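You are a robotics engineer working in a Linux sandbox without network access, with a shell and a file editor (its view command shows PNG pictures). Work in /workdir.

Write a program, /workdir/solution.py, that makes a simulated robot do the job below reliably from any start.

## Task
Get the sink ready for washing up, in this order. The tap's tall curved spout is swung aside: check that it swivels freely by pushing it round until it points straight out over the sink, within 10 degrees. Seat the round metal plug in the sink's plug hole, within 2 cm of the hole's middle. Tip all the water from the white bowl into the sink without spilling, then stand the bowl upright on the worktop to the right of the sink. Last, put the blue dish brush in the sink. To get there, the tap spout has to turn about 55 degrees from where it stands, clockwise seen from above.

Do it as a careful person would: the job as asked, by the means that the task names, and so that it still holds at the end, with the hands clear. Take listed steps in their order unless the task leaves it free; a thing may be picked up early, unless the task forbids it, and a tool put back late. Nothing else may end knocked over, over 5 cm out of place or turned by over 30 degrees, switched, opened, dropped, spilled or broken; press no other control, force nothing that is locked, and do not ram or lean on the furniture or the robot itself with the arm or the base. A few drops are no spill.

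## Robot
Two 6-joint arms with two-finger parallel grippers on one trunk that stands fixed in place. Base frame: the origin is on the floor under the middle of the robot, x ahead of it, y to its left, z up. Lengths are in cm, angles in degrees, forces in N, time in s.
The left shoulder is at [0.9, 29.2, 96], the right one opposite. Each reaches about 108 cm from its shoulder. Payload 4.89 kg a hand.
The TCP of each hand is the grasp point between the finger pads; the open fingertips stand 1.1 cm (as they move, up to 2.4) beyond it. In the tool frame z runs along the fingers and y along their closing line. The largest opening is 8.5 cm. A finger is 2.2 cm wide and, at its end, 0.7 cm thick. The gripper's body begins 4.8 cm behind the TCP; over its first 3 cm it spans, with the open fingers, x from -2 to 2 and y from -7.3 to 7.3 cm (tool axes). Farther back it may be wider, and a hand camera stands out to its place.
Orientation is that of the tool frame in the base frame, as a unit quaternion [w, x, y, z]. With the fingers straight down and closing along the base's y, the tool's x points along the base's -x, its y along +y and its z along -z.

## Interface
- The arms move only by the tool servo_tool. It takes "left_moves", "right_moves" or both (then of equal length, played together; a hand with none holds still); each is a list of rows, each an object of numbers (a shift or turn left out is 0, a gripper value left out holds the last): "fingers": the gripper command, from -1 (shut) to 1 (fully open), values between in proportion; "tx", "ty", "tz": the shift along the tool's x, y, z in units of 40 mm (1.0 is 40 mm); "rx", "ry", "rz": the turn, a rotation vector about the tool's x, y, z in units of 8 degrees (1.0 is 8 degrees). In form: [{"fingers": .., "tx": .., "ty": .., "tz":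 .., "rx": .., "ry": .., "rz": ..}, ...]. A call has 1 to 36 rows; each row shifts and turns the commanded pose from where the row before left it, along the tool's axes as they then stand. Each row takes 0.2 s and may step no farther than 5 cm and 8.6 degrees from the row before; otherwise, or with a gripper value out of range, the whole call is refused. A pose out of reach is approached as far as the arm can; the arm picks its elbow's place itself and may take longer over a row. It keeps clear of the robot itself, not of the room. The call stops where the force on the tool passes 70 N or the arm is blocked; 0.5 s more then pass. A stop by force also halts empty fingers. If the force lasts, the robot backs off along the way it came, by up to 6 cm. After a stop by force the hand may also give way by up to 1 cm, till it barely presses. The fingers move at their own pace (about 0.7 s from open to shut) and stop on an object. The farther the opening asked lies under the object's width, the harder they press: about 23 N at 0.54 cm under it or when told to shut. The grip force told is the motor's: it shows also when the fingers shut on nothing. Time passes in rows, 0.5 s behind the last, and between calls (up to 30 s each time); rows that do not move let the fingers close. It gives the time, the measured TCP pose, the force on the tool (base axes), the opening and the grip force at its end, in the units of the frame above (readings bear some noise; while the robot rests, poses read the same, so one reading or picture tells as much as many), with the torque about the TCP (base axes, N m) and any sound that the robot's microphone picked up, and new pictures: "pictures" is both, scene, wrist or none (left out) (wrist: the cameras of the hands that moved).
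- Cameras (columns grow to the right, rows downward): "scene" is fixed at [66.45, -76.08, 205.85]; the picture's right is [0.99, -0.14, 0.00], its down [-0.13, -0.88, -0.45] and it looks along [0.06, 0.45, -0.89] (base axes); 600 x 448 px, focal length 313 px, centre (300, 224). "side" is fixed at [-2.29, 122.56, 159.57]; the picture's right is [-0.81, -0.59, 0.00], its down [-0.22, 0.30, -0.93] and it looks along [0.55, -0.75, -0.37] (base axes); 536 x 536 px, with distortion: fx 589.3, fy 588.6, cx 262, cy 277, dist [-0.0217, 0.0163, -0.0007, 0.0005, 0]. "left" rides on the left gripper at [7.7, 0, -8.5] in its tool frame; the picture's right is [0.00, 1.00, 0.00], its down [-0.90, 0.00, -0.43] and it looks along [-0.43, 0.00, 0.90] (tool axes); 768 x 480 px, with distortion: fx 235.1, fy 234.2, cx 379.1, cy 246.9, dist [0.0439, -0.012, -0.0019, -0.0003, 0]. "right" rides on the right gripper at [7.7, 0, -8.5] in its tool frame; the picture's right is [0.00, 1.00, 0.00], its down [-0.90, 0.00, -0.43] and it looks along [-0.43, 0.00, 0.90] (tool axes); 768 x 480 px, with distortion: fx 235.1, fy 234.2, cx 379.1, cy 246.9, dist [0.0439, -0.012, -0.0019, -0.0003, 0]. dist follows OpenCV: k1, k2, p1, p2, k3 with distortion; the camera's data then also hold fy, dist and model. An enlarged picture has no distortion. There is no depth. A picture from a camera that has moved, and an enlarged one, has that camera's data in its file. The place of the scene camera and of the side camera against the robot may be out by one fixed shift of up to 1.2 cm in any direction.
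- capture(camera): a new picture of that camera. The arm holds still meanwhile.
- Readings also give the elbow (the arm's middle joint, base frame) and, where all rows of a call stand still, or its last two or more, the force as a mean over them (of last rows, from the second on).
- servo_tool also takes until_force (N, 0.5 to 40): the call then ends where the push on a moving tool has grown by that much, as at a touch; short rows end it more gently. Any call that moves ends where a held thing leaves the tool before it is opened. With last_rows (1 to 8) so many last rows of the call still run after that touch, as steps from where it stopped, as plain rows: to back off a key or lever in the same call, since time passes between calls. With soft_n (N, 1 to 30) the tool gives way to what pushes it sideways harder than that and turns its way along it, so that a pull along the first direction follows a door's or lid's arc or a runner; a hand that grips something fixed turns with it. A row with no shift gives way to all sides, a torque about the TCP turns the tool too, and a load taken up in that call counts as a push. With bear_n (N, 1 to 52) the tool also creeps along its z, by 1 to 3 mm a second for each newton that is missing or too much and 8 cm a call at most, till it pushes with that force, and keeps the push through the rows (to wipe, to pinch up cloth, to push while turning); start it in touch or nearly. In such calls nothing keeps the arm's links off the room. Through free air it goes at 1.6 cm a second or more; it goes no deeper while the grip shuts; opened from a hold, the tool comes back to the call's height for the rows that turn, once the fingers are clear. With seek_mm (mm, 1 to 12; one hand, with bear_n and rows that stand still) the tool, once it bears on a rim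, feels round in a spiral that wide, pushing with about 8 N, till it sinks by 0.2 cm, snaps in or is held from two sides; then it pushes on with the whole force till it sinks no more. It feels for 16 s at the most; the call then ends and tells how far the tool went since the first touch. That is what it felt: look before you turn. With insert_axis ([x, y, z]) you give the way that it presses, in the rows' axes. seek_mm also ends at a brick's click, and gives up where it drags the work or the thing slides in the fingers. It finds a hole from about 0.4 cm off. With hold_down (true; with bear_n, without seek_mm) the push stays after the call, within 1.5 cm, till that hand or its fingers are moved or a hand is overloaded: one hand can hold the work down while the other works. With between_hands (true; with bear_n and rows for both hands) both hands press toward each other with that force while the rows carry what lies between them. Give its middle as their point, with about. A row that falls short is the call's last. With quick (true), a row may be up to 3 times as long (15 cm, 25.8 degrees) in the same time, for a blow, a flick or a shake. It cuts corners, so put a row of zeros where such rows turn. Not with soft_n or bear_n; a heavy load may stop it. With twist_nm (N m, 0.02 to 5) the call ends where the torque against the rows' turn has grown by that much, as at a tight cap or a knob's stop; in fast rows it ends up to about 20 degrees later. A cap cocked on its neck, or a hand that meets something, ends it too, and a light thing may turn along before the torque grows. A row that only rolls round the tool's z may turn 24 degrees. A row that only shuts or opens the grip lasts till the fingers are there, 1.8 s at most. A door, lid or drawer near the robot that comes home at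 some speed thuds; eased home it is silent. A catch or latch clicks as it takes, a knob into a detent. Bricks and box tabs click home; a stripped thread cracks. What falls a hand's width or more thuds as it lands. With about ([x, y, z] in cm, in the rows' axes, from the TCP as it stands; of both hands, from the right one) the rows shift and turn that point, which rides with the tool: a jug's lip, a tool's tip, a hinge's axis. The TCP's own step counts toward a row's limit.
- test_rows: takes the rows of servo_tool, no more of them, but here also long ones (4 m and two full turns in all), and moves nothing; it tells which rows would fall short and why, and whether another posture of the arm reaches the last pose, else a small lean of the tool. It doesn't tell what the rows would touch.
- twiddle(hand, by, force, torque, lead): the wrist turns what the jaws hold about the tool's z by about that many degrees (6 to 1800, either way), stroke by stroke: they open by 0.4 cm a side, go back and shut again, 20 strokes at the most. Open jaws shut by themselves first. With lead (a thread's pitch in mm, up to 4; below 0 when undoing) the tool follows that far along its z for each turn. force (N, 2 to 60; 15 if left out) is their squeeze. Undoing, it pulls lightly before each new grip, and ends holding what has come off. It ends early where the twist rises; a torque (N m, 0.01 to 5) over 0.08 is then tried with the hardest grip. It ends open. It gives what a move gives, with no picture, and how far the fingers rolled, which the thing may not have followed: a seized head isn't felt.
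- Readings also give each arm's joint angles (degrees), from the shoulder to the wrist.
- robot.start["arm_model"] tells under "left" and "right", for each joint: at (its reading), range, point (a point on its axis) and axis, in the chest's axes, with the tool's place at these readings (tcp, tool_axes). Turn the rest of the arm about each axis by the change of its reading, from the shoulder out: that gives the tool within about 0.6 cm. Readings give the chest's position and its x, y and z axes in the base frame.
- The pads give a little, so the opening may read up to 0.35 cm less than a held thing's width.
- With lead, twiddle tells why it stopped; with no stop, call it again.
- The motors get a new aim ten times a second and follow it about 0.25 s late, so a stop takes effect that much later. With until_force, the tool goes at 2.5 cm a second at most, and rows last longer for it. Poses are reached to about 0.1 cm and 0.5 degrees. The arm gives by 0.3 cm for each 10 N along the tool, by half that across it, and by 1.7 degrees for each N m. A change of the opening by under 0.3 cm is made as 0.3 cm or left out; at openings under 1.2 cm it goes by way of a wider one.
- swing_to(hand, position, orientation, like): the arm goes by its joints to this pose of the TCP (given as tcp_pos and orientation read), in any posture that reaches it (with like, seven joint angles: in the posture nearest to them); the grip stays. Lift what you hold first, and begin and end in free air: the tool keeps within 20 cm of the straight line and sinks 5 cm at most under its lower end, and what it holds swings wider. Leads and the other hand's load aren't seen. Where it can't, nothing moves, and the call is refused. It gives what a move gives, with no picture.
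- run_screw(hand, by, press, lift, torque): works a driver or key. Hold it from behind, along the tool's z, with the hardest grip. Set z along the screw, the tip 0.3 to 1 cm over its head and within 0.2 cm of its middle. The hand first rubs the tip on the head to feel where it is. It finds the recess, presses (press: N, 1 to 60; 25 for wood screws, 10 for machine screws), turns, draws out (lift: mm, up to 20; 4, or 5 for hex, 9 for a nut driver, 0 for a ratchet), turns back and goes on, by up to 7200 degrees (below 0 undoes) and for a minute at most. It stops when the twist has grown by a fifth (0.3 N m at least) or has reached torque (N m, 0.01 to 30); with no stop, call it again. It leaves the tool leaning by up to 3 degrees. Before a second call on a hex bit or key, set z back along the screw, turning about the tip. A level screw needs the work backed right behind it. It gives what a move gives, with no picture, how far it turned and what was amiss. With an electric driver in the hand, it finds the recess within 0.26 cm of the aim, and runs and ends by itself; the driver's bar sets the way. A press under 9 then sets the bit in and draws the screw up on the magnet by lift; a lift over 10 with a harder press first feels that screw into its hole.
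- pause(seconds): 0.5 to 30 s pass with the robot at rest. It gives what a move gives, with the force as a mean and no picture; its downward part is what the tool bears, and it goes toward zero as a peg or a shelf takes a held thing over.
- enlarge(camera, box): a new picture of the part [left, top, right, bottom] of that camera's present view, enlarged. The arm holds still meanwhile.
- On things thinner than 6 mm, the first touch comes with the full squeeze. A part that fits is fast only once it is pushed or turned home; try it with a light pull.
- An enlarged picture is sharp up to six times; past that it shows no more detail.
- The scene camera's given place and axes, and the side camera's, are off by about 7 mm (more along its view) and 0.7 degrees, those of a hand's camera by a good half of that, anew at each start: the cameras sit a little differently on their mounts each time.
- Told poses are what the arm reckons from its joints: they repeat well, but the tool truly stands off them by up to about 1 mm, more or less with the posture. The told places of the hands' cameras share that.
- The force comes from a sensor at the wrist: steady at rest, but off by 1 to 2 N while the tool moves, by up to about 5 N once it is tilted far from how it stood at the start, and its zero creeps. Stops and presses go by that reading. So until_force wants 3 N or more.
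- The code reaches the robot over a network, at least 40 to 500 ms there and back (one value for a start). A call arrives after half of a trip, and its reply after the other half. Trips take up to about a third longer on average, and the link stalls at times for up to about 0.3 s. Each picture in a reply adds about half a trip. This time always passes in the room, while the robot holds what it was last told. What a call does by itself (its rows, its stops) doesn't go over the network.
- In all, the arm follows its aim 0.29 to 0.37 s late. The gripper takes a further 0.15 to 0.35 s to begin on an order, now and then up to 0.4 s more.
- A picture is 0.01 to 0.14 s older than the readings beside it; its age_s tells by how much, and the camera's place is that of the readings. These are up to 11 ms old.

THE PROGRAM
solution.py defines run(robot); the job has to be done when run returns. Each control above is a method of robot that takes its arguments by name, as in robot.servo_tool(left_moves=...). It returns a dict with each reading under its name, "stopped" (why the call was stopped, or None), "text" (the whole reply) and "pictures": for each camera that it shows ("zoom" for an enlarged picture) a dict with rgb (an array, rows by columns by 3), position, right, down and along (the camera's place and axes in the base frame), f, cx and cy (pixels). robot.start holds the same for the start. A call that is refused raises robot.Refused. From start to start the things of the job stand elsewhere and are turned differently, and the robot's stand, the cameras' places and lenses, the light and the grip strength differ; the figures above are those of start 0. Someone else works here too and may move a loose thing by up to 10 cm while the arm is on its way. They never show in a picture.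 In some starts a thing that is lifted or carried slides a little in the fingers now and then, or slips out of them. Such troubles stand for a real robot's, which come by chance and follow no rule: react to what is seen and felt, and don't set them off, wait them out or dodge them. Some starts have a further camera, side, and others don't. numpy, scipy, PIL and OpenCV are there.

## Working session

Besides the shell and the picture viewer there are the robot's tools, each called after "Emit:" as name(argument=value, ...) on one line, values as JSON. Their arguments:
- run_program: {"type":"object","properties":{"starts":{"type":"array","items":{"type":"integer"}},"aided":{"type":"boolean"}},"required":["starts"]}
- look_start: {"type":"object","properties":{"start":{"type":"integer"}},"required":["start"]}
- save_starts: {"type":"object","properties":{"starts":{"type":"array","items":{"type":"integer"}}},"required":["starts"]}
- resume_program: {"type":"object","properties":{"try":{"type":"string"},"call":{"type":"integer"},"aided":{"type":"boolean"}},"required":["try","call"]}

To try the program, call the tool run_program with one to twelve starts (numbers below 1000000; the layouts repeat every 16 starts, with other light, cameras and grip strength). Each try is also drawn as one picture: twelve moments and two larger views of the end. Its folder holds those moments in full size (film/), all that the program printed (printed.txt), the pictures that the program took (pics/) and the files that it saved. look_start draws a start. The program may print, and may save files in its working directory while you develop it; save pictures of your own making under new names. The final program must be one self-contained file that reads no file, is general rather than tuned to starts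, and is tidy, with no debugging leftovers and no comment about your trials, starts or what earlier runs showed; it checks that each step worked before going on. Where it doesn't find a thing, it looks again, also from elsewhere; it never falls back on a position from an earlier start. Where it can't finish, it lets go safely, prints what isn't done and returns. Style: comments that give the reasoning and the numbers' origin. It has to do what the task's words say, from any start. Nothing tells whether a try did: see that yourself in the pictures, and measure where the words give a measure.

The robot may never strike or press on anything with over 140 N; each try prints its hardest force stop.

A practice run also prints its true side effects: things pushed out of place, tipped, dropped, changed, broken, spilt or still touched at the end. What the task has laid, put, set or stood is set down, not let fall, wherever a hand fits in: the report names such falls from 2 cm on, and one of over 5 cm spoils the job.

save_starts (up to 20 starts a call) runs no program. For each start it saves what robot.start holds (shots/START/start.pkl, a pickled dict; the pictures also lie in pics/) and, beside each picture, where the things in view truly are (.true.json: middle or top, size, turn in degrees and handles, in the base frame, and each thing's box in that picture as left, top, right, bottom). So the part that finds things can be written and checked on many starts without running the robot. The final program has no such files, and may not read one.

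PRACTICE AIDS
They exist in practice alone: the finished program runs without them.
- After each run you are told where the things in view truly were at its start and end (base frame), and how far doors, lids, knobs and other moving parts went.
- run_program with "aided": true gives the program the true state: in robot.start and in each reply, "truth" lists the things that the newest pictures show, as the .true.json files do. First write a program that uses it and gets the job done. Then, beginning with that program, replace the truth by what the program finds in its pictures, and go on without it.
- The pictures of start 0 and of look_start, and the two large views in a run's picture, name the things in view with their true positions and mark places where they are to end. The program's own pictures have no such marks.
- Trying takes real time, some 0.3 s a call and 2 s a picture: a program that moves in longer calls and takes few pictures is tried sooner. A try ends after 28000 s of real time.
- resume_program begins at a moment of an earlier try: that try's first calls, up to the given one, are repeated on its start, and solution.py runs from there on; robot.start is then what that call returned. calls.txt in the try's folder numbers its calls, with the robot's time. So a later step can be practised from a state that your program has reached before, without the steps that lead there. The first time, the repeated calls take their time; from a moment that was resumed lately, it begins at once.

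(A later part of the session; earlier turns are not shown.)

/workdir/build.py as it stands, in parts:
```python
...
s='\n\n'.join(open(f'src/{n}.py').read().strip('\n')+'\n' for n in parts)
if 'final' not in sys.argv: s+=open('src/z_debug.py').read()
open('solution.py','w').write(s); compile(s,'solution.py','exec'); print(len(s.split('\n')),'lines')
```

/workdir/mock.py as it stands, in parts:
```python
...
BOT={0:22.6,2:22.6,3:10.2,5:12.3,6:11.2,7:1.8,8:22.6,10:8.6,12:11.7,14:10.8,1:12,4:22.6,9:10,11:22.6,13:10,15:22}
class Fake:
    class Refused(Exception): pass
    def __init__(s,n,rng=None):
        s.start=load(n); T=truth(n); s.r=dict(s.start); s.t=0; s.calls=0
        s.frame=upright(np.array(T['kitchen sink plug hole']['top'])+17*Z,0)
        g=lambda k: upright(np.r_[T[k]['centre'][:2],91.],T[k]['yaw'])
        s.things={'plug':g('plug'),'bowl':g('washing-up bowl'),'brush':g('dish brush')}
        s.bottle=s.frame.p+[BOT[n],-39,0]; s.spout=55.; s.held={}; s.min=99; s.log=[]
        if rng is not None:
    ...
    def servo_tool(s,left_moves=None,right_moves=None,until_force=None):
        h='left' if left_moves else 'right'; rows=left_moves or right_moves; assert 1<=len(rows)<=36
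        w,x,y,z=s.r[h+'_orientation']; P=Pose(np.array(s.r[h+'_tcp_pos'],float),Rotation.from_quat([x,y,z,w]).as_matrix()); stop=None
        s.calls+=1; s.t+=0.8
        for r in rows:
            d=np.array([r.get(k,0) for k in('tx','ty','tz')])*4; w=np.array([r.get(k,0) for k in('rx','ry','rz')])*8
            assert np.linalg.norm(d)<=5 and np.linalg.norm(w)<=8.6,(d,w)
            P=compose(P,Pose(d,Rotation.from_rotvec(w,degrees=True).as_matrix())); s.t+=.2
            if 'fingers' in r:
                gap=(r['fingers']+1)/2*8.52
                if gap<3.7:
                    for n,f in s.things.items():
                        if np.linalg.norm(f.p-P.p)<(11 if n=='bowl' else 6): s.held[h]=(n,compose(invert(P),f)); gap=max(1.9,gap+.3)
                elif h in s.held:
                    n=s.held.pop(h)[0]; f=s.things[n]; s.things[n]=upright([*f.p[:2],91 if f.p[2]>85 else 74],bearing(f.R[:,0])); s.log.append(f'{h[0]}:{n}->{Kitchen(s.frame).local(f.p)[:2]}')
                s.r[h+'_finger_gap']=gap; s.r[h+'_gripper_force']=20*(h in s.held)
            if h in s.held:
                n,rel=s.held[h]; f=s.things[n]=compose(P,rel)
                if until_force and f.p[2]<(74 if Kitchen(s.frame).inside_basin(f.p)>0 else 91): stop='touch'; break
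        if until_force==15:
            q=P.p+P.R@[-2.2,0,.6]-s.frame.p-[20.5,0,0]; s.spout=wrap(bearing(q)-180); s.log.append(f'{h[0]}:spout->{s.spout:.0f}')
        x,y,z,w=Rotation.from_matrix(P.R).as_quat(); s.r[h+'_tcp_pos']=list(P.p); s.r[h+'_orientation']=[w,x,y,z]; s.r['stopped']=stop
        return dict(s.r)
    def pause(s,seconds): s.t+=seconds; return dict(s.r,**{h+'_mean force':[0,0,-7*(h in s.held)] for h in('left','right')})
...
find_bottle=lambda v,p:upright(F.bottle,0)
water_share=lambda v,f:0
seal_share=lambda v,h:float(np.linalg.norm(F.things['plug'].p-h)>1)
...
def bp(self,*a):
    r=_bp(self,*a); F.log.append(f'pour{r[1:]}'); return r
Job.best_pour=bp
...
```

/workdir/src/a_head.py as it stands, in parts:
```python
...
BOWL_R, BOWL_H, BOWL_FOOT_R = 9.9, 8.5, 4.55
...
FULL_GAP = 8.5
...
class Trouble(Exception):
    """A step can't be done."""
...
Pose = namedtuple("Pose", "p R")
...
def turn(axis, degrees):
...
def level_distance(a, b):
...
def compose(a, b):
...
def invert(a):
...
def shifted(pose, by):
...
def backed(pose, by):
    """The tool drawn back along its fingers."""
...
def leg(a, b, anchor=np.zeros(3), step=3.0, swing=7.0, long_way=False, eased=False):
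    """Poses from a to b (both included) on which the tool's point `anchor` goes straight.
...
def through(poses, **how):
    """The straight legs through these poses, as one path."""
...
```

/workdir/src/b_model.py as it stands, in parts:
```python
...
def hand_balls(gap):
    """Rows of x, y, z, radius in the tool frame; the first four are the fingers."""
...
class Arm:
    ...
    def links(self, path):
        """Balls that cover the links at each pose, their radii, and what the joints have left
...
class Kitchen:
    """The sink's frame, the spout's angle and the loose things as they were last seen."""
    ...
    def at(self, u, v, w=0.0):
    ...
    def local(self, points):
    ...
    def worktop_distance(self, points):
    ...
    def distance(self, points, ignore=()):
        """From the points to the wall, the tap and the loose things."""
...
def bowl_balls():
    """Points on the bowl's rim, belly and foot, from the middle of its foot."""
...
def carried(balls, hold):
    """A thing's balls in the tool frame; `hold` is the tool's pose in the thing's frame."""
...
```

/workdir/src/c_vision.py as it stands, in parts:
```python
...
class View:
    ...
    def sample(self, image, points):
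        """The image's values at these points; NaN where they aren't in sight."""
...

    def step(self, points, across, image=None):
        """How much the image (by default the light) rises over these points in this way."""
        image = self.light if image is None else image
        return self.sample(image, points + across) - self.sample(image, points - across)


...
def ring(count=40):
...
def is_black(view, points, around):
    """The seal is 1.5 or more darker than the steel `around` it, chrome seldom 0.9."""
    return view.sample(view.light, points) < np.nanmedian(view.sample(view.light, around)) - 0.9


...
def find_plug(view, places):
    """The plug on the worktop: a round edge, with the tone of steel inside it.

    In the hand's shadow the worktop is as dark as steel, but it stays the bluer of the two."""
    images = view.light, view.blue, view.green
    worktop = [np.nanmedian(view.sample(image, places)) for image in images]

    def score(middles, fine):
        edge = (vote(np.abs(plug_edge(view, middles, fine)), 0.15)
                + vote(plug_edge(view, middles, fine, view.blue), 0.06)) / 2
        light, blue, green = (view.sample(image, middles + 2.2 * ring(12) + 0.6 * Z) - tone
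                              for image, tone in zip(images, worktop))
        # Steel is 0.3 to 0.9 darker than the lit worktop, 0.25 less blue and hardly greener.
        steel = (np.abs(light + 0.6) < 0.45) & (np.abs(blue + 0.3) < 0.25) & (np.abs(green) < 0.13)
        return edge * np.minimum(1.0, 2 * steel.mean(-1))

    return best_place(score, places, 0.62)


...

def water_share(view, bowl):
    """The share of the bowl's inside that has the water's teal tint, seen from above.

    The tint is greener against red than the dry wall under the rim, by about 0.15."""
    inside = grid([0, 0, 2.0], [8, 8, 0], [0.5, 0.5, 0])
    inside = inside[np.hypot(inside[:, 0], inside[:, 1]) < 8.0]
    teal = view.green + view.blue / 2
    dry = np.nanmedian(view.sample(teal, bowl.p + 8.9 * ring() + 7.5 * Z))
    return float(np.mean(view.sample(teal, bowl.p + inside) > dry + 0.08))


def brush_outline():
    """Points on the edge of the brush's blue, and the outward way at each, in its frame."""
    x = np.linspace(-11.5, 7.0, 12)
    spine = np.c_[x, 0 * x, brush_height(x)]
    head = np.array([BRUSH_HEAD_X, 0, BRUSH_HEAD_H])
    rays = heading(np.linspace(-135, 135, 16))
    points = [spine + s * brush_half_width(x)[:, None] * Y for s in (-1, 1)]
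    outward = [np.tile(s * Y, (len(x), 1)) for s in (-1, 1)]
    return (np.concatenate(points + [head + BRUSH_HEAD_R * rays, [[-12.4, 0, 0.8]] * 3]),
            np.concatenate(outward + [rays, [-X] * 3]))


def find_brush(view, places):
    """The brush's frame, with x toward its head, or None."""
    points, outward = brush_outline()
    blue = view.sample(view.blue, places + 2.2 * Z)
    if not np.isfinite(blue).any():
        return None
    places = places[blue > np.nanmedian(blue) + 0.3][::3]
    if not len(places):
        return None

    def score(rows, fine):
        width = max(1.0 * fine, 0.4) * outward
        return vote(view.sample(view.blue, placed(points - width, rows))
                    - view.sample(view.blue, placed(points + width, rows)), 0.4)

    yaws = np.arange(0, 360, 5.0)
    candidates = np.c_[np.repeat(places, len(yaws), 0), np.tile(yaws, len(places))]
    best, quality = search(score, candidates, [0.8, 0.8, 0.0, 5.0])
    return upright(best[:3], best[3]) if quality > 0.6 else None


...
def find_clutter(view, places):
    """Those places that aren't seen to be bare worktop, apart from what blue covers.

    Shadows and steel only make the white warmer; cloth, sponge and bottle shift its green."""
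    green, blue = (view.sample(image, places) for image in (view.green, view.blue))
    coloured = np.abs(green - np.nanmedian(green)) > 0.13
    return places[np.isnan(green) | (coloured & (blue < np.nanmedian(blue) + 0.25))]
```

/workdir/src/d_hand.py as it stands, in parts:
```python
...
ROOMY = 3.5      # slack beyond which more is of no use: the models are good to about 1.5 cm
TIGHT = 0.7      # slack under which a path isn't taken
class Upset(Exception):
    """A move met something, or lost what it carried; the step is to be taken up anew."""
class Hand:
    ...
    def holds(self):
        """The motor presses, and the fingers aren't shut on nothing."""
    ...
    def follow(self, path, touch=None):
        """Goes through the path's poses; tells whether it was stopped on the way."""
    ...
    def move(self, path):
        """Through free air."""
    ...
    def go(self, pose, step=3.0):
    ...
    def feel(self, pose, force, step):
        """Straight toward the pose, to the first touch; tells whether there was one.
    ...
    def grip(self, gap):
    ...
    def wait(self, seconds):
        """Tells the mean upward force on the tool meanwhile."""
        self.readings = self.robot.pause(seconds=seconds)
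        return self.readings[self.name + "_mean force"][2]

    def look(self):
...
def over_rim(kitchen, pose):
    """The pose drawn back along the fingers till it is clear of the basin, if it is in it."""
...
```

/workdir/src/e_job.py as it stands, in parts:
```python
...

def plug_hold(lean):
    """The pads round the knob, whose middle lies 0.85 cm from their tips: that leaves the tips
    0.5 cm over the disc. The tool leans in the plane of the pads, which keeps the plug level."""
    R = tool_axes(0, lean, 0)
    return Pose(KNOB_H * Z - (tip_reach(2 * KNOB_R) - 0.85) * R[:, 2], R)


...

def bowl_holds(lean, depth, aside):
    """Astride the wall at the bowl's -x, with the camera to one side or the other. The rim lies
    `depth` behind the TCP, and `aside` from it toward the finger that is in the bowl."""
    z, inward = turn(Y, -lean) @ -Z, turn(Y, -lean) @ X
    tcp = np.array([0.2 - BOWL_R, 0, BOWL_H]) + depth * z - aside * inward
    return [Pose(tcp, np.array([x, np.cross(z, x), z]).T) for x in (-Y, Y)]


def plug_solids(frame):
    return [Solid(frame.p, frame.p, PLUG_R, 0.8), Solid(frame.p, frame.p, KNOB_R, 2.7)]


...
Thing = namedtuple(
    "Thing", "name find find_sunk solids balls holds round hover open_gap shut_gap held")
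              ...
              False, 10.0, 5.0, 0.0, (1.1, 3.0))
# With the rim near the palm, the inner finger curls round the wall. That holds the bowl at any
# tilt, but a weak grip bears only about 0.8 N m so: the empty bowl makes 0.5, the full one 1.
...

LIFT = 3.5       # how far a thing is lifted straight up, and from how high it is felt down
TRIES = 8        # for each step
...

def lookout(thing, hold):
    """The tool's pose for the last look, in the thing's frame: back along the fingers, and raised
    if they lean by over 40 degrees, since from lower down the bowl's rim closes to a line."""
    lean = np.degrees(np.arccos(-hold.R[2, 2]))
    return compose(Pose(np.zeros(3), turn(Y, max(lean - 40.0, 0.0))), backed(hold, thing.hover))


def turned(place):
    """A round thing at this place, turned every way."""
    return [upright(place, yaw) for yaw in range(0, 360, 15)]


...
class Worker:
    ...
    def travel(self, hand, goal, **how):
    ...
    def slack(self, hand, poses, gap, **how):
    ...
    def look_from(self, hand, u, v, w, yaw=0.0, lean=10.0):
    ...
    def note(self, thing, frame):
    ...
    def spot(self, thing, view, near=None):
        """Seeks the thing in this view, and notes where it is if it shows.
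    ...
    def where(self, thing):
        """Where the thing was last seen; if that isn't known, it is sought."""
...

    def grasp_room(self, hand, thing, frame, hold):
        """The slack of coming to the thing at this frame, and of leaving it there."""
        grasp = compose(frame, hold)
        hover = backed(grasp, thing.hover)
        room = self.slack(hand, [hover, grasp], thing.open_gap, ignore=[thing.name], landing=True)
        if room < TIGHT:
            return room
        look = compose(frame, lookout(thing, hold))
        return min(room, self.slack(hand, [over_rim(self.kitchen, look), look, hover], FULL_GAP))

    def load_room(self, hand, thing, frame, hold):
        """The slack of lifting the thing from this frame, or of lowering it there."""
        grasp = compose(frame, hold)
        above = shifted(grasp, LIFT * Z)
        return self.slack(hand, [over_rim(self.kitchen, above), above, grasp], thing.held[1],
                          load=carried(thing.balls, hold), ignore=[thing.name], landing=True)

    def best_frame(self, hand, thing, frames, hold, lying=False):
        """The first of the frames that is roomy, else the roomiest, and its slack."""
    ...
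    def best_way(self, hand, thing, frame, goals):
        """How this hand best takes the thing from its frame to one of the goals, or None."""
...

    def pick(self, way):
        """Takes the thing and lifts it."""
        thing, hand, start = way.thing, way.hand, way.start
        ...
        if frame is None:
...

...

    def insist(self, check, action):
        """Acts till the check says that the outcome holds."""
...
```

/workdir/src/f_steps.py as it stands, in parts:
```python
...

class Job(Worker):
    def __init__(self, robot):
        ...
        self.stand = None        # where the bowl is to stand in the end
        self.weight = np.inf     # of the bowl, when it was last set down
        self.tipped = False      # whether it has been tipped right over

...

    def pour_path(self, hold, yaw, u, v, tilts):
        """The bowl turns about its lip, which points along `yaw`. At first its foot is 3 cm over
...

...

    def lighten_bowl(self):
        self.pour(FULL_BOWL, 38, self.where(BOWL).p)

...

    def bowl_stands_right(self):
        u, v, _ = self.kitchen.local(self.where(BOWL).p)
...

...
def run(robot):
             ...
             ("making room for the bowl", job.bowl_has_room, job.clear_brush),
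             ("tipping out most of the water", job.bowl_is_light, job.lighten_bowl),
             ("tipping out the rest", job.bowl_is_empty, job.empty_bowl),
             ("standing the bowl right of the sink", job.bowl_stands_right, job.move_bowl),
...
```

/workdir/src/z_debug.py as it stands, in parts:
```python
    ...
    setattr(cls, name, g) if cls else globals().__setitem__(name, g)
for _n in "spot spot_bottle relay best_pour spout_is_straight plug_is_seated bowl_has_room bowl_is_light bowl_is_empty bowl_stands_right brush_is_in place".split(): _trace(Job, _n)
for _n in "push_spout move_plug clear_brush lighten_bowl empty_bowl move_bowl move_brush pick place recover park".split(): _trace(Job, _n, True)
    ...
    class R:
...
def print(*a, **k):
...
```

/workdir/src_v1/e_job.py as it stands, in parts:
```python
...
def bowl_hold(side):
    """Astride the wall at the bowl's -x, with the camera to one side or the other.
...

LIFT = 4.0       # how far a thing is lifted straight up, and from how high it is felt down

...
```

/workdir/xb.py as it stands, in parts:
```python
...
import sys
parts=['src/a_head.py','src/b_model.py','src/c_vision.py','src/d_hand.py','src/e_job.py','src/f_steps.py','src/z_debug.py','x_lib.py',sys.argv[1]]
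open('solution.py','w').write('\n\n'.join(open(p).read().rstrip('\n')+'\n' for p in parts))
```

```bash
cd /workdir && cp -r src src_v2 && python3 - <<'EOF'
import re
def sub(path, a, b, count=1):
    s=open(path).read(); assert a in s, (path,a); open(path,'w').write(s.replace(a,b) if count==0 else s.replace(a,b,count))
def between(path, a, b, new):
    s=open(path).read(); i=s.index(a); j=s.index(b,i); open(path,'w').write(s[:i]+new+s[j:])

# ---- vision
c='src/c_vision.py'
sub(c,'''    def step(self, points''','''    def tone(self, image, points):
        """The median over those of the points that are in sight."""
        values = self.sample(image, points)
        return np.nanmedian(values) if np.isfinite(values).any() else np.nan

    def step(self, points''')
sub(c,"np.nanmedian(view.sample(view.light, around))","view.tone(view.light, around)")
sub(c,"[np.nanmedian(view.sample(image, places)) for image in images]","[view.tone(image, places) for image in images]")
between(c,"def water_share","def brush_outline",'''def water_tint(view, bowl):
    """How teal the bowl's bottom is against its rim: 0.09 to 0.14 under water, up to 0.03 dry.

    The shade in the bowl is warmer than the light, by 0.3 of what it is darker."""
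    teal = view.blue + 2 * view.green - 0.3 * view.light
    return float(view.tone(teal, bowl.p + 2.0 * ring() + Z)
                 - view.tone(teal, bowl.p + (BOWL_R - 0.1) * ring() + BOWL_H * Z))


''')
sub(c,'''    blue = view.sample(view.blue, places + 2.2 * Z)
    if not np.isfinite(blue).any():
        return None
    places = places[blue > np.nanmedian(blue) + 0.3][::3]
''','''    blue = view.sample(view.blue, places + 2.2 * Z) - view.tone(view.blue, places)
    places = places[blue > 0.3][::3]
''')
sub(c,'''    green, blue = (view.sample(image, places) for image in (view.green, view.blue))
    coloured = np.abs(green - np.nanmedian(green)) > 0.13
    return places[np.isnan(green) | (coloured & (blue < np.nanmedian(blue) + 0.25))]''','''    green, blue = (view.sample(image, places) - view.tone(image, places)
                   for image in (view.green, view.blue))
    return places[np.isnan(green) | ((np.abs(green) > 0.13) & (blue < 0.25))]''')

# ---- holds
e='src/e_job.py'
between(e,"def bowl_holds","def plug_solids",'''def bowl_hold(side, lean, depth=0.0, aside=0.0):
    """Astride the wall at the bowl's -x, with the camera to its right (`side` 1) or left. The rim
    lies `depth` behind the TCP, and `aside` from it toward the finger that is in the bowl."""
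    z, inward, x = turn(Y, -lean) @ -Z, turn(Y, -lean) @ X, -side * Y
    tcp = np.array([0.2 - BOWL_R, 0, BOWL_H]) + depth * z - aside * inward
    return Pose(tcp, np.array([x, np.cross(z, x), z]).T)


def bowl_hold_at(side, gap):
    """The hold that the fingers' gap tells: the farther the bowl has sagged, the more its wall
    lies aslant between the pads. The table was measured on the bowl in these jaws."""
    lean = np.interp(gap, [1.1, 1.65, 1.9, 2.35, 2.7, 4.0, 4.85], [19, 34, 41, 47, 50, 63, 76])
    return bowl_hold(side, lean, np.interp(gap, [1.1, 4.0], [1.9, 2.6]), gap / 2)


''')
between(e,"# With the rim near the palm","LIFT = ",'''# The empty bowl is pinched by its wall, which leans by 19 degrees at the rim.
BOWL = Thing("bowl", find_bowl, find_bowl, bowl_solids, bowl_balls(),
             [bowl_hold(side, 19, 2.1, 0.0) for side in (1, -1)], True, 10.0, 5.0, 0.0, (0.7, 2.5))
# The full one makes 1 N m about its rim, which is more than a pinch bears. So it is hooked: its
# rim catches behind the inner pad (2.3 cm behind the TCP) and its belly lies on the outer
# fingertip. The jaws close to only 0.4 cm under that span, as a strong grip would tip it back.
FULL_BOWL = BOWL._replace(holds=[bowl_hold(side, HOOK_LEAN, 2.9, 2.15) for side in (1, -1)],
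                          open_gap=6.5, shut_gap=3.6, held=(3.6, 4.6))

''')
sub(e,'''def plug_hold(lean):''','''HOOK_LEAN = 64       # of the fingers from the vertical, when they hook the full bowl


def plug_hold(lean):''')
between(e,"def lookout","def turned",'''def lean_of(pose):
    return float(np.degrees(np.arccos(-pose.R[2, 2])))


def entry(hold):
    """The pose in which the fingers come round the thing. They go into a flat hold at a lean of 30
    degrees and only then swing down, since from lower down the bowl's rim closes to a line."""
    return Pose(hold.p, turn(Y, lean_of(hold) - 30.0) @ hold.R) if lean_of(hold) > 50 else hold


''')
between(e,"    def grasp_room","    def load_room",'''    def grasp_room(self, hand, thing, frame, hold):
        """The slack of coming to the thing at this frame, and of leaving it there."""
        astride = compose(frame, entry(hold))
        hover = backed(astride, thing.hover)
        room = self.slack(hand, [hover, astride, compose(frame, hold)], thing.open_gap,
                          ignore=[thing.name], landing=True)
        if room < TIGHT:
            return room
        return min(room, self.slack(hand, [over_rim(self.kitchen, hover), hover], FULL_GAP))

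''')
between(e,"    def pick(self, way):","    def insist",'''    def confirm(self, way, frame, within):
        """The thing's frame by a new look; an Upset if that is off the frame it is expected at."""
        thing = way.thing
        found = self.spot(thing, way.hand.look(), frame.p)
        if found is None:
            self.note(thing, None)
            raise Upset(f"the {thing.name} isn't where it was")
        found = Pose(found.p, frame.R) if thing.round else found
        if level_distance(found.p, frame.p) > within or found.R[:, 0] @ frame.R[:, 0] < 0.99:
            raise Upset(f"the {thing.name} has been moved")
        return found

    def pick(self, way):
        """Takes the thing and lifts it. Someone may move it at any time, so the fingers feel
        their way, and there is a last look when they stand round it."""
        thing, hand = way.thing, way.hand
        self.travel(hand, backed(compose(way.start, entry(way.hold)), thing.hover))
        frame = self.confirm(way, way.start, 1.5)
        astride, grasp = compose(frame, entry(way.hold)), compose(frame, way.hold)
        hand.grip(thing.open_gap)
        try:
            if hand.feel(backed(astride, 1.5), 5.0, 0.4) or hand.feel(astride, 5.0, 0.2):
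                # A touch just short of the grasp is the ground, or the plug's disc.
                if np.linalg.norm(hand.aim.p - astride.p) > 0.9:
                    raise Upset(f"the fingers met something on the way to the {thing.name}")
                hand.go(shifted(hand.aim, 0.3 * Z))
            self.confirm(way, frame, 1.2)
            if entry(way.hold) is not way.hold:
                hand.move(leg(hand.aim, grasp, swing=3.0, eased=True))
            hand.grip(thing.shut_gap)
            if not (hand.holds() and thing.held[0] < hand.gap() < thing.held[1]):
                raise Upset(f"the fingers missed the {thing.name}")
        except Upset:
            self.let_go(way)
            raise
        self.note(thing, None)
        self.under_way, hand.load = way._replace(start=frame), carried(thing.balls, way.hold)
        hand.go(shifted(hand.aim, LIFT * Z), step=0.7)

    def check_hold(self):
        """Makes sure that the thing is still held. Tells whether it has turned in the fingers."""
        way = self.under_way
        if not way.hand.holds():
            raise Upset(f"the {way.thing.name} slipped out of the fingers")
        if way.thing.name != BOWL.name:
            return False
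        hold = bowl_hold_at(-way.hold.R[1, 0], way.hand.gap())
        if abs(lean_of(hold) - lean_of(way.hold)) < 6.0:
            return False
        self.under_way, way.hand.load = way._replace(hold=hold), carried(BOWL.balls, hold)
        return True

    def carry(self, frame):
        """At half speed, turning about the thing's own middle, so that water doesn't slosh."""
        self.check_hold()
        for _ in range(3):
            way = self.under_way
            self.travel(way.hand, compose(frame, way.hold), step=2.0, swing=5.0,
                        anchor=invert(way.hold).p)
            if not self.check_hold():
                return

    def place(self, goal):
        """Sets the thing down by touch, leaves it and looks where it lies."""
        self.carry(shifted(goal, LIFT * Z))
        way = self.under_way
        hand, pose = way.hand, compose(goal, way.hold)
        if not (hand.feel(shifted(pose, 1.5 * Z), 5.0, 0.35)
                or hand.feel(shifted(pose, -2.0 * Z), 5.0, 0.2)):
            raise Upset(f"the {way.thing.name} met no ground")
        self.let_go(way)
        self.spot(way.thing, hand.look(), goal.p)

    def let_go(self, way):
        thing, hand = way.thing, way.hand
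        hand.grip(thing.open_gap)
        self.under_way = hand.load = None
        self.note(thing, None)
        hand.follow(leg(hand.aim, backed(hand.aim, thing.hover), step=1.5, eased=True))
        hand.grip(FULL_GAP)

    def shift(self, way):
        if way is None:
            raise Trouble("it is out of reach")
        self.pick(way)
        self.place(way.goal)

    def recover(self):
        """Empties the hand: what it still holds goes back to where it was, else straight down."""
        way = self.under_way
        if way is None:
            return
        if way.hand.holds():
            try:
                self.place(way.start)
            except (Trouble, Upset):
                way.hand.feel(shifted(way.hand.aim, -40.0 * Z), 5.0, 0.35)
                self.let_go(way)
        else:
            self.under_way = way.hand.load = None
            way.hand.grip(FULL_GAP)
            self.spot(way.thing, way.hand.look())

''')
sub(e,"LIFT = 3.5 ","LIFT = 4.0 ")

f='src/f_steps.py'
sub(f,"        self.weight = np.inf     # of the bowl, when it was last set down\n","")
between(f,"    def pour_path","    def bowl_stands_right",'''    def pour_path(self, side, yaw, u, leans):
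        """The hand's poses at these leans, with the bowl pointing along the basin.

        The bowl hangs 19.6 cm long from the fingers, so they rise and move on as they turn. That
        keeps the lip low, and inside the basin however the bowl lies between them."""
        facing = turn(Z, self.kitchen.yaw - side * yaw)
        v, w = (np.interp(leans, (POURED_LEAN, HOOK_LEAN), ends) for ends in ((6, 15), (22, 9)))
        return [Pose(self.kitchen.at(u, side * v[i], w[i]), facing @ bowl_hold(side, lean).R)
                for i, lean in enumerate(leans)]

    def best_pour(self):
        """With the lip 8 cm or more inside the basin's front wall, and the hand before the spout.
        There has to be room for the bowl both hooked and pinched."""
        best, most = None, TIGHT
        leans = np.linspace(HOOK_LEAN, POURED_LEAN, 15)
        for pour in itertools.product((1, -1), (90, 80, 100), (-11.0, -12.0)):
            room = min(self.slack(self.left, self.pour_path(*pour, part), gap,
                                  load=carried(BOWL.balls, bowl_hold_at(pour[0], gap)))
                       for gap, part in ((4.1, leans[:6]), (1.9, leans[3:]), (1.1, leans[5:])))
            if min(room, ROOMY) > most + 0.3:
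                best, most = pour, room
        if best is None:
            raise Trouble("there is no room to tip the bowl")
        return best

    def tip(self, pour, first, last, rate):
        """Turns the hand from one lean to the other, by `rate` degrees a second."""
        leans = np.linspace(first, last, int(abs(last - first) / (0.2 * rate)) + 2)
        self.left.move(through([self.left.aim, *self.pour_path(*pour, leans)[1:]]))

    def empty_bowl(self):
        bowl = self.where(BOWL)
        self.note(BOWL, None)
        pour = self.best_pour()
        self.note(BOWL, bowl)
        hook = FULL_BOWL.holds[pour[0] < 0]
        way = self.best_way(self.left, FULL_BOWL._replace(holds=[hook]), bowl, turned(bowl.p))
        if way is None:
            raise Trouble("the bowl is out of reach")
        self.pick(way)
        self.carry(compose(self.pour_path(*pour, [HOOK_LEAN])[0], invert(hook)))
        # The hook holds by the bowl's own weight up to a tilt of 30 degrees, and the water runs
        # from 22 on. Shut before that, the jaws follow up and pinch the wall as it gets lighter.
        self.tip(pour, HOOK_LEAN, HOOK_LEAN - 18, 5.0)
        self.left.grip(0.0)
        # At 5 degrees a second the stream stays thin; it needs 3 s more to run dry.
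        self.tip(pour, HOOK_LEAN - 18, POURED_LEAN, 5.0)
        self.left.wait(3.0)
        self.check_hold()
        self.tipped = True
        self.tip(pour, POURED_LEAN, lean_of(self.under_way.hold), 12.0)
        self.check_hold()
        goal, _ = self.best_frame(self.left, BOWL, turned(self.stand), self.under_way.hold)
        self.place(goal)

    def bowl_is_empty(self):
        """Seen from above, so that all of its bottom shows."""
        if not self.tipped:
            return False
        place = self.where(BOWL).p
        u, v, _ = self.kitchen.local(place)
        view = self.look_from(self.right if v < -20 else self.left, min(u - 6, -16), v, 28)
        bowl = self.spot(BOWL, view, place)
        if bowl is None:
            self.note(BOWL, None)
            raise Upset("the bowl isn't where it was")
        return water_tint(view, bowl) < 0.065

''')
sub(f,'''class Job(Worker):''','''# Pinched, the bowl is then tipped by 94 degrees. Its wall is level at the lip at about 80.
POURED_LEAN = -75


class Job(Worker):''')
sub(f,'''             ("tipping out most of the water", job.bowl_is_light, job.lighten_bowl),
             ("tipping out the rest", job.bowl_is_empty, job.empty_bowl),''','''             ("tipping the water into the sink", job.bowl_is_empty, job.empty_bowl),''')
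d='src/d_hand.py'
sub(d,'''        """Tells the mean upward force on the tool meanwhile."""
        self.readings = self.robot.pause(seconds=seconds)
        return self.readings[self.name + "_mean force"][2]''','''        self.readings = self.robot.pause(seconds=seconds)''')
z='src/z_debug.py'
sub(z,"bowl_is_light bowl_is_empty bowl_stands_right brush_is_in place","bowl_is_empty bowl_stands_right brush_is_in check_hold")
sub(z,"lighten_bowl ","")
sub(z,"water_share","water_tint")
m='mock.py'
sub(m,"water_share=lambda v,f:0","water_tint=lambda v,f:0")
sub(m,"F.log.append(f'pour{r[1:]}')","F.log.append(f'pour{r}')")
sub(m,'''                if gap<3.7:
''','''                if gap<0.1 and h in s.held and s.held[h][0]=='bowl':
                    gap=SAG; s.held[h]=('bowl',invert(bowl_hold_at(-invert(s.held[h][1]).R[1,0],gap)))
                elif gap<3.7:
''')
sub(m,"class Fake:","SAG=float(os.environ.get('SAG',1.15))\nclass Fake:")
EOF
python3 build.py && timeout 570 python3 mock.py 0 1 2 3
```

```text
1548 lines
0 cpu 3 sim 378 calls 96 looks 26 l:spout->-0 (plug lean 10 room 3.5) r:plug->[-26. -33.] (plug lean 26 room 3.3) l:plug->[ 0. -0.] pour(-1, 80, -12.0) (bowl lean 64 room 3.2) [l route -3.7 to [ -3.3 -43.2  10.5]] l:bowl->[  1.6 -46. ] [l route -1.7 to [-52.3  31.   35. ]] (brush lean 0 room 3.4) [l route -2.2 to [-9.5 -3.5 -9.9]] l:brush->[-9.5  0. ]
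1 cpu 3 sim 394 calls 99 looks 26 r:spout->-1 (plug lean 26 room 3.5) l:plug->[-0.  0.] (brush lean 0 room 3.5) r:brush->[-29.5 -14. ] pour(1, 90, -11.0) (bowl lean 64 room 2.1) l:bowl->[-26.4 -37.7] (brush lean 0 room 3.5) l:brush->[-9.5  4. ]
2 cpu 3 sim 402 calls 99 looks 26 r:spout->-1 (plug lean 0 room 3.5) r:plug->[-20. -36.] (plug lean 26 room 3.5) l:plug->[ 0. -0.] pour(1, 100, -12.0) (bowl lean 64 room 2.1) l:bowl->[-16.6 -38.4] (brush lean 24 room 0.7) l:brush->[-9.5  4. ]
Stopped at tipping the water into the sink: the left hand has no free way.
Not done: tipping the water into the sink; standing the bowl right of the sink; putting the brush in the sink; checking the plug again; checking the spout again
3 cpu 2 sim 221 calls 65 looks 19 l:spout->-0 (plug lean 26 room 3.3) l:plug->[ 0. -0.] (brush lean 0 room 3.5) r:brush->[-29.5 -14. ] pour(-1, 80, -12.0) (bowl lean 64 room 2.1) l:bowl->[-0.9 37.4]
```

```bash
cd /workdir && python3 - <<'EOF'
s=open('mock.py').read()
s=s.replace("gap=SAG; s.held[h]=('bowl',invert(bowl_hold_at(-invert(s.held[h][1]).R[1,0],gap)))","gap=SAG; d=s.things['bowl'].p+8.5*Z-P.p; s.held[h]=('bowl',invert(bowl_hold_at(np.sign(np.cross(d,P.R[:,0])[2])*-1,gap)))")
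open('mock.py','w').write(s)
EOF
cat > t6.py <<'EOF'
from mock import *
import mock
for n in (0,1,2,3):
    mock.F=F=Fake(n); job=Job(F); job.kitchen=k=Kitchen(F.frame); k.spout=[0]
    print(n,F.frame.p)
    leans=np.linspace(HOOK_LEAN,POURED_LEAN,15)
    for pour in itertools.product((1,-1),(90,80,100,70),(-11.,-12.)):
        r=[[job.slack(job.left,job.pour_path(*pour,[l,l]),gap,load=carried(BOWL.balls,bowl_hold_at(pour[0],gap))) for l in part] for gap,part in ((4.1,leans[:6]),(1.9,leans[3:]),(1.1,leans[5:]))]
        print(pour,*[f'{min(x):.1f}@{np.argmin(x)}' for x in r],end=' | ')
    print()
EOF
python3 t6.py
```

```text
0 [87.3 25.  91. ]
(1, 90, -11.0) 3.6@5 1.5@11 1.5@9 | (1, 90, -12.0) 2.8@5 1.5@11 1.5@9 | (1, 80, -11.0) 4.3@0 -0.1@11 -0.1@9 | (1, 80, -12.0) 4.0@5 1.6@11 1.6@9 | (1, 100, -11.0) 2.5@5 -0.3@11 -0.3@9 | (1, 100, -12.0) 1.9@5 -0.3@11 -0.3@9 | (1, 70, -11.0) 3.1@0 -8.3@11 -8.3@9 | (1, 70, -12.0) 3.2@0 -6.6@11 -6.6@9 | (-1, 90, -11.0) -3.0@0 0.4@11 0.4@9 | (-1, 90, -12.0) -1.5@0 0.4@11 0.4@9 | (-1, 80, -11.0) 4.2@0 2.2@9 2.2@7 | (-1, 80, -12.0) 4.0@5 2.5@11 2.5@9 | (-1, 100, -11.0) -10.6@0 -0.8@11 -0.8@9 | (-1, 100, -12.0) -9.1@0 -0.8@11 -0.8@9 | (-1, 70, -11.0) 3.4@0 0.7@10 0.7@8 | (-1, 70, -12.0) 3.4@0 1.7@10 1.7@8 | 
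1 [87.3 20.  91. ]
(1, 90, -11.0) 3.6@5 2.3@11 2.3@9 | (1, 90, -12.0) 2.8@5 2.4@11 2.4@9 | (1, 80, -11.0) 3.7@0 -5.2@11 -5.2@9 | (1, 80, -12.0) 3.8@0 -3.6@11 -3.6@9 | (1, 100, -11.0) 2.5@5 0.3@11 0.3@9 | (1, 100, -12.0) 1.9@5 0.3@11 0.3@9 | (1, 70, -11.0) 2.9@0 -12.8@11 -12.8@9 | (1, 70, -12.0) 2.9@0 -11.1@11 -11.1@9 | (-1, 90, -11.0) -9.8@0 -0.3@11 -0.3@9 | (-1, 90, -12.0) -8.4@0 -0.3@11 -0.3@9 | (-1, 80, -11.0) -1.3@0 1.6@11 1.6@9 | (-1, 80, -12.0) 0.1@0 1.6@11 1.6@9 | (-1, 100, -11.0) -17.0@0 -2.2@0 -0.7@9 | (-1, 100, -12.0) -15.6@0 -0.8@11 -0.8@9 | (-1, 70, -11.0) 3.7@0 0.7@10 0.7@8 | (-1, 70, -12.0) 3.8@0 1.7@10 1.7@8 | 
2 [87.3 15.  91. ]
(1, 90, -11.0) 3.6@5 -1.9@11 -1.9@9 | (1, 90, -12.0) 2.8@5 -0.4@11 -0.4@9 | (1, 80, -11.0) 3.3@0 -10.6@11 -10.6@9 | (1, 80, -12.0) 3.3@0 -9.0@11 -9.0@9 | (1, 100, -11.0) 2.5@5 1.0@11 1.0@9 | (1, 100, -12.0) 1.9@5 1.0@11 1.0@9 | (1, 70, -11.0) 2.8@0 -17.6@11 -17.6@9 | (1, 70, -12.0) 2.8@0 -16.0@11 -16.0@9 | (-1, 90, -11.0) -16.9@0 -3.5@0 -0.7@9 | (-1, 90, -12.0) -15.5@0 -2.1@0 -0.7@9 | (-1, 80, -11.0) -8.7@0 0.7@11 0.7@9 | (-1, 80, -12.0) -7.4@0 0.7@11 0.7@9 | (-1, 100, -11.0) -23.7@0 -7.9@0 -0.3@9 | (-1, 100, -12.0) -22.3@0 -6.4@0 -0.3@9 | (-1, 70, -11.0) 0.8@0 0.7@10 0.7@8 | (-1, 70, -12.0) 2.1@0 1.7@10 1.7@8 | 
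3 [87.3 25.  91. ]
(1, 90, -11.0) 3.6@5 1.5@11 1.5@9 | (1, 90, -12.0) 2.8@5 1.5@11 1.5@9 | (1, 80, -11.0) 4.3@0 -0.1@11 -0.1@9 | (1, 80, -12.0) 4.0@5 1.5@11 1.5@9 | (1, 100, -11.0) 2.5@5 -0.3@11 -0.3@9 | (1, 100, -12.0) 1.9@5 -0.3@11 -0.3@9 | (1, 70, -11.0) 3.1@0 -8.3@11 -8.3@9 | (1, 70, -12.0) 3.2@0 -6.6@11 -6.6@9 | (-1, 90, -11.0) -3.1@0 0.4@11 0.4@9 | (-1, 90, -12.0) -1.6@0 0.4@11 0.4@9 | (-1, 80, -11.0) 4.2@0 2.2@9 2.2@7 | (-1, 80, -12.0) 4.0@5 2.5@11 2.5@9 | (-1, 100, -11.0) -10.7@0 -0.8@11 -0.8@9 | (-1, 100, -12.0) -9.1@0 -0.8@11 -0.8@9 | (-1, 70, -11.0) 3.4@0 0.7@10 0.7@8 | (-1, 70, -12.0) 3.4@0 1.7@10 1.7@8 | 
```

```bash
cd /workdir && cat > t7.py <<'EOF'
from mock import *
import mock
def parts(k,arm,path,gap,load):
    centres, radii, left = arm.links(path)
    hand = np.vstack([hand_balls(gap),load])
    riding = path.p[:, None] + np.einsum("nij,mj->nmi", path.R, hand[:, :3])
    forearm = slice(7, 18)
    own = (np.linalg.norm(riding[:, :, None] - centres[:, None, forearm], axis=-1) - hand[:, 3, None] - radii[forearm])
    d=(k.distance(centres) - radii)
    return dict(left=left.min(),own=own.min()+2,atop=(k.worktop_distance(centres)-radii).min(),athing=d.min(),htop=(k.worktop_distance(riding)-hand[:,3]).min(),hthing=(k.distance(riding)-hand[:,3]).min())
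for n in (0,2):
    mock.F=F=Fake(n); job=Job(F); job.kitchen=k=Kitchen(F.frame); k.spout=[0]
    print(n,F.frame.p)
    for pour in itertools.product((1,),(80,90,100,110),(-11.,-13.)):
      for lean in (-68,-75):
        p=through(job.pour_path(*pour,[lean,lean]))
        print(pour,lean,' '.join(f'{a} {b:.1f}' for a,b in parts(k,job.left.arm,p,1.1,carried(BOWL.balls,bowl_hold_at(pour[0],1.1))).items()))
EOF
python3 t7.py
```

```text
0 [87.3 25.  91. ]
(1, 80, -11.0) -68 left 3.7 own 4.1 atop 26.7 athing 9.7 htop 5.6 hthing 2.4
(1, 80, -11.0) -75 left -0.1 own 2.4 atop 17.4 athing 7.6 htop 5.8 hthing 2.7
(1, 80, -13.0) -68 left 4.8 own 4.1 atop 26.7 athing 11.4 htop 4.3 hthing 4.3
(1, 80, -13.0) -75 left 3.2 own 3.2 atop 24.4 athing 9.2 htop 4.4 hthing 4.5
(1, 90, -11.0) -68 left 2.9 own 3.6 atop 26.7 athing 13.4 htop 5.3 hthing 4.3
(1, 90, -11.0) -75 left 1.5 own 2.6 atop 24.3 athing 11.8 htop 5.6 hthing 4.7
(1, 90, -13.0) -68 left 3.0 own 3.6 atop 26.7 athing 15.2 htop 4.0 hthing 6.2
(1, 90, -13.0) -75 left 1.6 own 2.6 atop 24.3 athing 13.5 htop 4.3 hthing 6.5
(1, 100, -11.0) -68 left 1.7 own 2.1 atop 26.6 athing 17.3 htop 5.0 hthing 5.3
(1, 100, -11.0) -75 left -0.3 own 2.1 atop 24.3 athing 16.5 htop 5.6 hthing 5.1
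(1, 100, -13.0) -68 left 1.8 own 2.3 atop 26.3 athing 19.1 htop 3.7 hthing 6.8
(1, 100, -13.0) -75 left -0.3 own 2.4 atop 24.1 athing 18.3 htop 4.3 hthing 6.6
(1, 110, -11.0) -68 left 1.6 own -1.1 atop 24.1 athing 19.9 htop 4.8 hthing 5.5
(1, 110, -11.0) -75 left -0.7 own -2.7 atop 21.8 athing 20.2 htop 5.7 hthing 5.1
(1, 110, -13.0) -68 left 1.6 own -1.0 atop 24.4 athing 21.5 htop 3.6 hthing 7.1
(1, 110, -13.0) -75 left -0.8 own -2.5 atop 22.1 athing 22.2 htop 4.3 hthing 6.8
2 [87.3 15.  91. ]
(1, 80, -11.0) -68 left -6.8 own 3.3 atop 18.1 athing 7.9 htop 5.6 hthing 2.4
(1, 80, -11.0) -75 left -10.6 own 2.1 atop 17.3 athing 5.8 htop 5.8 hthing 2.7
(1, 80, -13.0) -68 left -3.7 own 3.2 atop 18.6 athing 9.4 htop 4.3 hthing 4.3
(1, 80, -13.0) -75 left -7.5 own 1.9 atop 17.7 athing 7.3 htop 4.4 hthing 4.5
(1, 90, -11.0) -68 left 2.0 own 3.8 atop 25.0 athing 11.3 htop 5.3 hthing 4.3
(1, 90, -11.0) -75 left -1.9 own 2.7 atop 18.0 athing 9.5 htop 5.6 hthing 4.7
(1, 90, -13.0) -68 left 4.4 own 3.9 atop 26.7 athing 12.9 htop 4.0 hthing 6.2
(1, 90, -13.0) -75 left 1.1 own 3.0 atop 23.0 athing 11.1 htop 4.3 hthing 6.5
(1, 100, -11.0) -68 left 2.6 own 3.6 atop 26.6 athing 15.1 htop 5.0 hthing 5.3
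(1, 100, -11.0) -75 left 1.0 own 2.6 atop 24.3 athing 13.7 htop 5.6 hthing 5.1
(1, 100, -13.0) -68 left 2.7 own 3.6 atop 26.3 athing 16.8 htop 3.7 hthing 6.8
(1, 100, -13.0) -75 left 1.1 own 2.6 atop 24.1 athing 15.4 htop 4.3 hthing 6.6
(1, 110, -11.0) -68 left 1.6 own 1.2 atop 26.2 athing 18.9 htop 4.8 hthing 5.5
(1, 110, -11.0) -75 left -0.6 own 0.8 atop 24.0 athing 18.3 htop 5.7 hthing 5.1
(1, 110, -13.0) -68 left 1.6 own 1.4 atop 26.1 athing 20.6 htop 3.6 hthing 7.1
(1, 110, -13.0) -75 left -0.5 own 1.2 atop 24.0 athing 20.1 htop 4.3 hthing 6.8
```

```bash
cd /workdir && python3 - <<'EOF'
def sub(path, a, b, count=1):
    s=open(path).read(); assert a in s, (path,a); open(path,'w').write(s.replace(a,b,count))
def between(path, a, b, new):
    s=open(path).read(); i=s.index(a); j=s.index(b,i); open(path,'w').write(s[:i]+new+s[j:])
f='src/f_steps.py'
between(f,"    def pour_path","    def tip(",'''    def pour_path(self, yaw, u, v, leans):
        """The hand's poses at these leans, with the bowl pointing to the right along the basin.

        The bowl hangs 19.6 cm long from the fingers, so they rise as they turn. That keeps the
        lip just over the basin's rim, and inside it however the bowl lies between the fingers."""
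        heights = np.interp(leans, (POURED_LEAN, HOOK_LEAN), (22.0, 9.5))
        return [Pose(self.kitchen.at(u, v, w), turn(Z, self.kitchen.yaw + yaw) @ bowl_hold(lean).R)
                for lean, w in zip(leans, heights)]

    def best_pour(self):
        """With the lip 7 cm or more inside the basin's front wall, and the hand before the spout.
        There has to be room for the bowl hooked, half pinched and pinched."""
        best, most = None, TIGHT
        leans = np.linspace(HOOK_LEAN, POURED_LEAN, 15)
        for pour in itertools.product((-90, -85, -95), (-11.0, -12.0, -13.0), (11.0, 13.0)):
            room = min(self.slack(self.left, self.pour_path(*pour, part), gap,
                                  load=carried(BOWL.balls, bowl_hold_at(gap)), ignore=[BOWL.name])
                       for gap, part in ((4.1, leans[:5]), (1.9, leans[2:]), (1.1, leans[5:])))
            if min(room, ROOMY) > most + 0.3:
                best, most = pour, room
        if best is None:
            raise Trouble("there is no room to tip the bowl")
        return best

''')
between(f,"    def empty_bowl","        if way is None",'''    def empty_bowl(self):
        bowl, pour = self.where(BOWL), self.best_pour()
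        way = self.best_way(self.left, FULL_BOWL, bowl, turned(bowl.p))
''')
sub(f,"invert(hook)","invert(way.hold)")
sub(f,"tipped by 94 degrees. Its wall is level at the lip at about 80.\nPOURED_LEAN = -75","tipped by 90 degrees. Its wall is level at the lip at about 80.\nPOURED_LEAN = -71")
e='src/e_job.py'
between(e,"def bowl_hold(","def plug_solids",'''def bowl_hold(lean, depth=0.0, aside=0.0):
    """Astride the wall at the bowl's -x, with the camera to its right. The rim lies `depth`
    behind the TCP, and `aside` from it toward the finger that is in the bowl."""
    z, inward = turn(Y, -lean) @ -Z, turn(Y, -lean) @ X
    tcp = np.array([0.2 - BOWL_R, 0, BOWL_H]) + depth * z - aside * inward
    return Pose(tcp, np.array([-Y, np.cross(Y, z), z]).T)


def bowl_hold_at(gap):
    """The hold that the fingers' gap tells: the farther the bowl has sagged, the more its wall
    lies aslant between the pads. The table was measured on the bowl in these jaws."""
    lean = np.interp(gap, [1.1, 1.65, 1.9, 2.35, 2.7, 4.0, 4.85], [19, 34, 41, 47, 50, 63, 76])
    return bowl_hold(lean, np.interp(gap, [1.1, 4.0], [1.9, 2.6]), gap / 2)


''')
sub(e,'''bowl_balls(),
             [bowl_hold(side, 19, 2.1, 0.0) for side in (1, -1)], True,''','''bowl_balls(), [bowl_hold(19, 2.1)],
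             True,''')
sub(e,'''holds=[bowl_hold(side, HOOK_LEAN, 2.9, 2.15) for side in (1, -1)],
                          open_gap=6.5, shut_gap=3.6, held=(3.6, 4.6))''','''holds=[bowl_hold(HOOK_LEAN, 2.9, 2.15)], open_gap=6.5, shut_gap=3.6,
                          held=(3.6, 4.6))''')
sub(e,"bowl_hold_at(-way.hold.R[1, 0], way.hand.gap())","bowl_hold_at(way.hand.gap())")
sub('mock.py',"d=s.things['bowl'].p+8.5*Z-P.p; s.held[h]=('bowl',invert(bowl_hold_at(np.sign(np.cross(d,P.R[:,0])[2])*-1,gap)))","s.held[h]=('bowl',invert(bowl_hold_at(gap)))")
sub('mock.py',"F.log.append(f'pour{r}')","F.log.append(f'pour{r} {self.slack(self.left,self.pour_path(*r,np.linspace(20,POURED_LEAN,9)),1.1):.1f}')")
EOF
(timeout 570 python3 mock.py 0 1 2 3 4 5 6 7 > my/m1.txt &  timeout 570 python3 mock.py 8 9 10 11 12 13 14 15 > my/m2.txt; wait); cat my/m1.txt my/m2.txt | sed -E 's/.*plug->\[ ?-?0\.? +-?0\.?\]//'
```

```text
 pour(-85, -11.0, 11.0) 2.5 (bowl lean 64 room 2.2) [l route -3.7 to [ -3.3 -43.2  10.5]] l:bowl->[  5. -48.] [l route -0.7 to [-52.3  31.   35. ]] (brush lean 0 room 3.4) l:brush->[-9.5 -0. ]
 (brush lean 0 room 3.5) r:brush->[-29.5 -14. ] pour(-85, -12.0, 11.0) 3.3 (bowl lean 64 room 2.1) l:bowl->[-19. -42.] (brush lean 0 room 3.4) l:brush->[-9.5  0. ]
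 pour(-85, -12.0, 13.0) 3.5 (bowl lean 64 room 2.1) l:bowl->[-13. -42.] (brush lean 0 room 3.4) l:brush->[-9.5  0. ]
 (brush lean 0 room 3.5) r:brush->[-29.5 -14. ] pour(-85, -11.0, 11.0) 2.5 (bowl lean 64 room 2.2) l:bowl->[-19. -42.] (brush lean 0 room 3.4) l:brush->[-9.5 -0. ]
 pour(-85, -12.0, 11.0) 3.3 (bowl lean 64 room 2.2) l:bowl->[-19. -48.] (brush lean 24 room 2.3) l:brush->[-9.5  4. ]
 (brush lean 0 room 3.5) r:brush->[-29.5 -14. ] pour(-85, -12.0, 11.0) 3.3 (bowl lean 64 room 3.2) l:bowl->[-19. -42.] (brush lean 0 room 3.4) l:brush->[-9.5  0. ]
 (brush lean 0 room 3.5) r:brush->[-29.5 -14. ] pour(-85, -13.0, 13.0) 2.8 (bowl lean 64 room 2.1) l:bowl->[-19. -42.] (brush lean 0 room 3.4) l:brush->[-9.5  0. ]
 pour(-85, -12.0, 11.0) 3.3 (bowl lean 64 room 2.8) l:bowl->[-10. -51.] (brush lean 24 room 3.5) l:brush->[-9.5  4. ]
 pour(-85, -12.0, 13.0) 3.5 (bowl lean 64 room 2.1) l:bowl->[-16. -51.] (brush lean 24 room 2.2) l:brush->[-9.5  4. ]
 (brush lean 0 room 3.5) r:brush->[-29.5 -14. ] pour(-85, -13.0, 13.0) 2.8 (bowl lean 64 room 3.5) l:bowl->[-19. -42.] (brush lean 0 room 3.4) l:brush->[-9.5  0. ]
 pour(-85, -12.0, 13.0) 3.6 (bowl lean 64 room 2.1) l:bowl->[-16. -54.] (brush lean 24 room 2.6) l:brush->[-9.5  4. ]
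 (brush lean 0 room 3.5) r:brush->[-29.5 -14. ] pour(-85, -12.0, 11.0) 3.3 (bowl lean 64 room 2.1) l:bowl->[-19. -42.] (brush lean 0 room 3.4) l:brush->[-9.5  0. ]
 (brush lean 0 room 3.5) r:brush->[-29.5 -14. ] pour(-85, -12.0, 13.0) 3.5 (bowl lean 64 room 2.1) l:bowl->[-19. -42.] (brush lean 0 room 3.4) l:brush->[-9.5  0. ]
 pour(-85, -12.0, 11.0) 3.3 (bowl lean 64 room 2.1) l:bowl->[-13. -48.] (brush lean 24 room 2.3) l:brush->[-9.5  4. ]
 (brush lean 0 room 3.5) r:brush->[-29.5 -14. ] pour(-85, -12.0, 11.0) 3.3 (bowl lean 64 room 3.5) l:bowl->[-19. -42.] (brush lean 0 room 3.4) l:brush->[-9.5 -0. ]
 pour(-85, -12.0, 11.0) 3.3 (bowl lean 64 room 3.5) l:bowl->[  2. -42.] (brush lean 12 room 3.5) l:brush->[-9.5  4. ]
```

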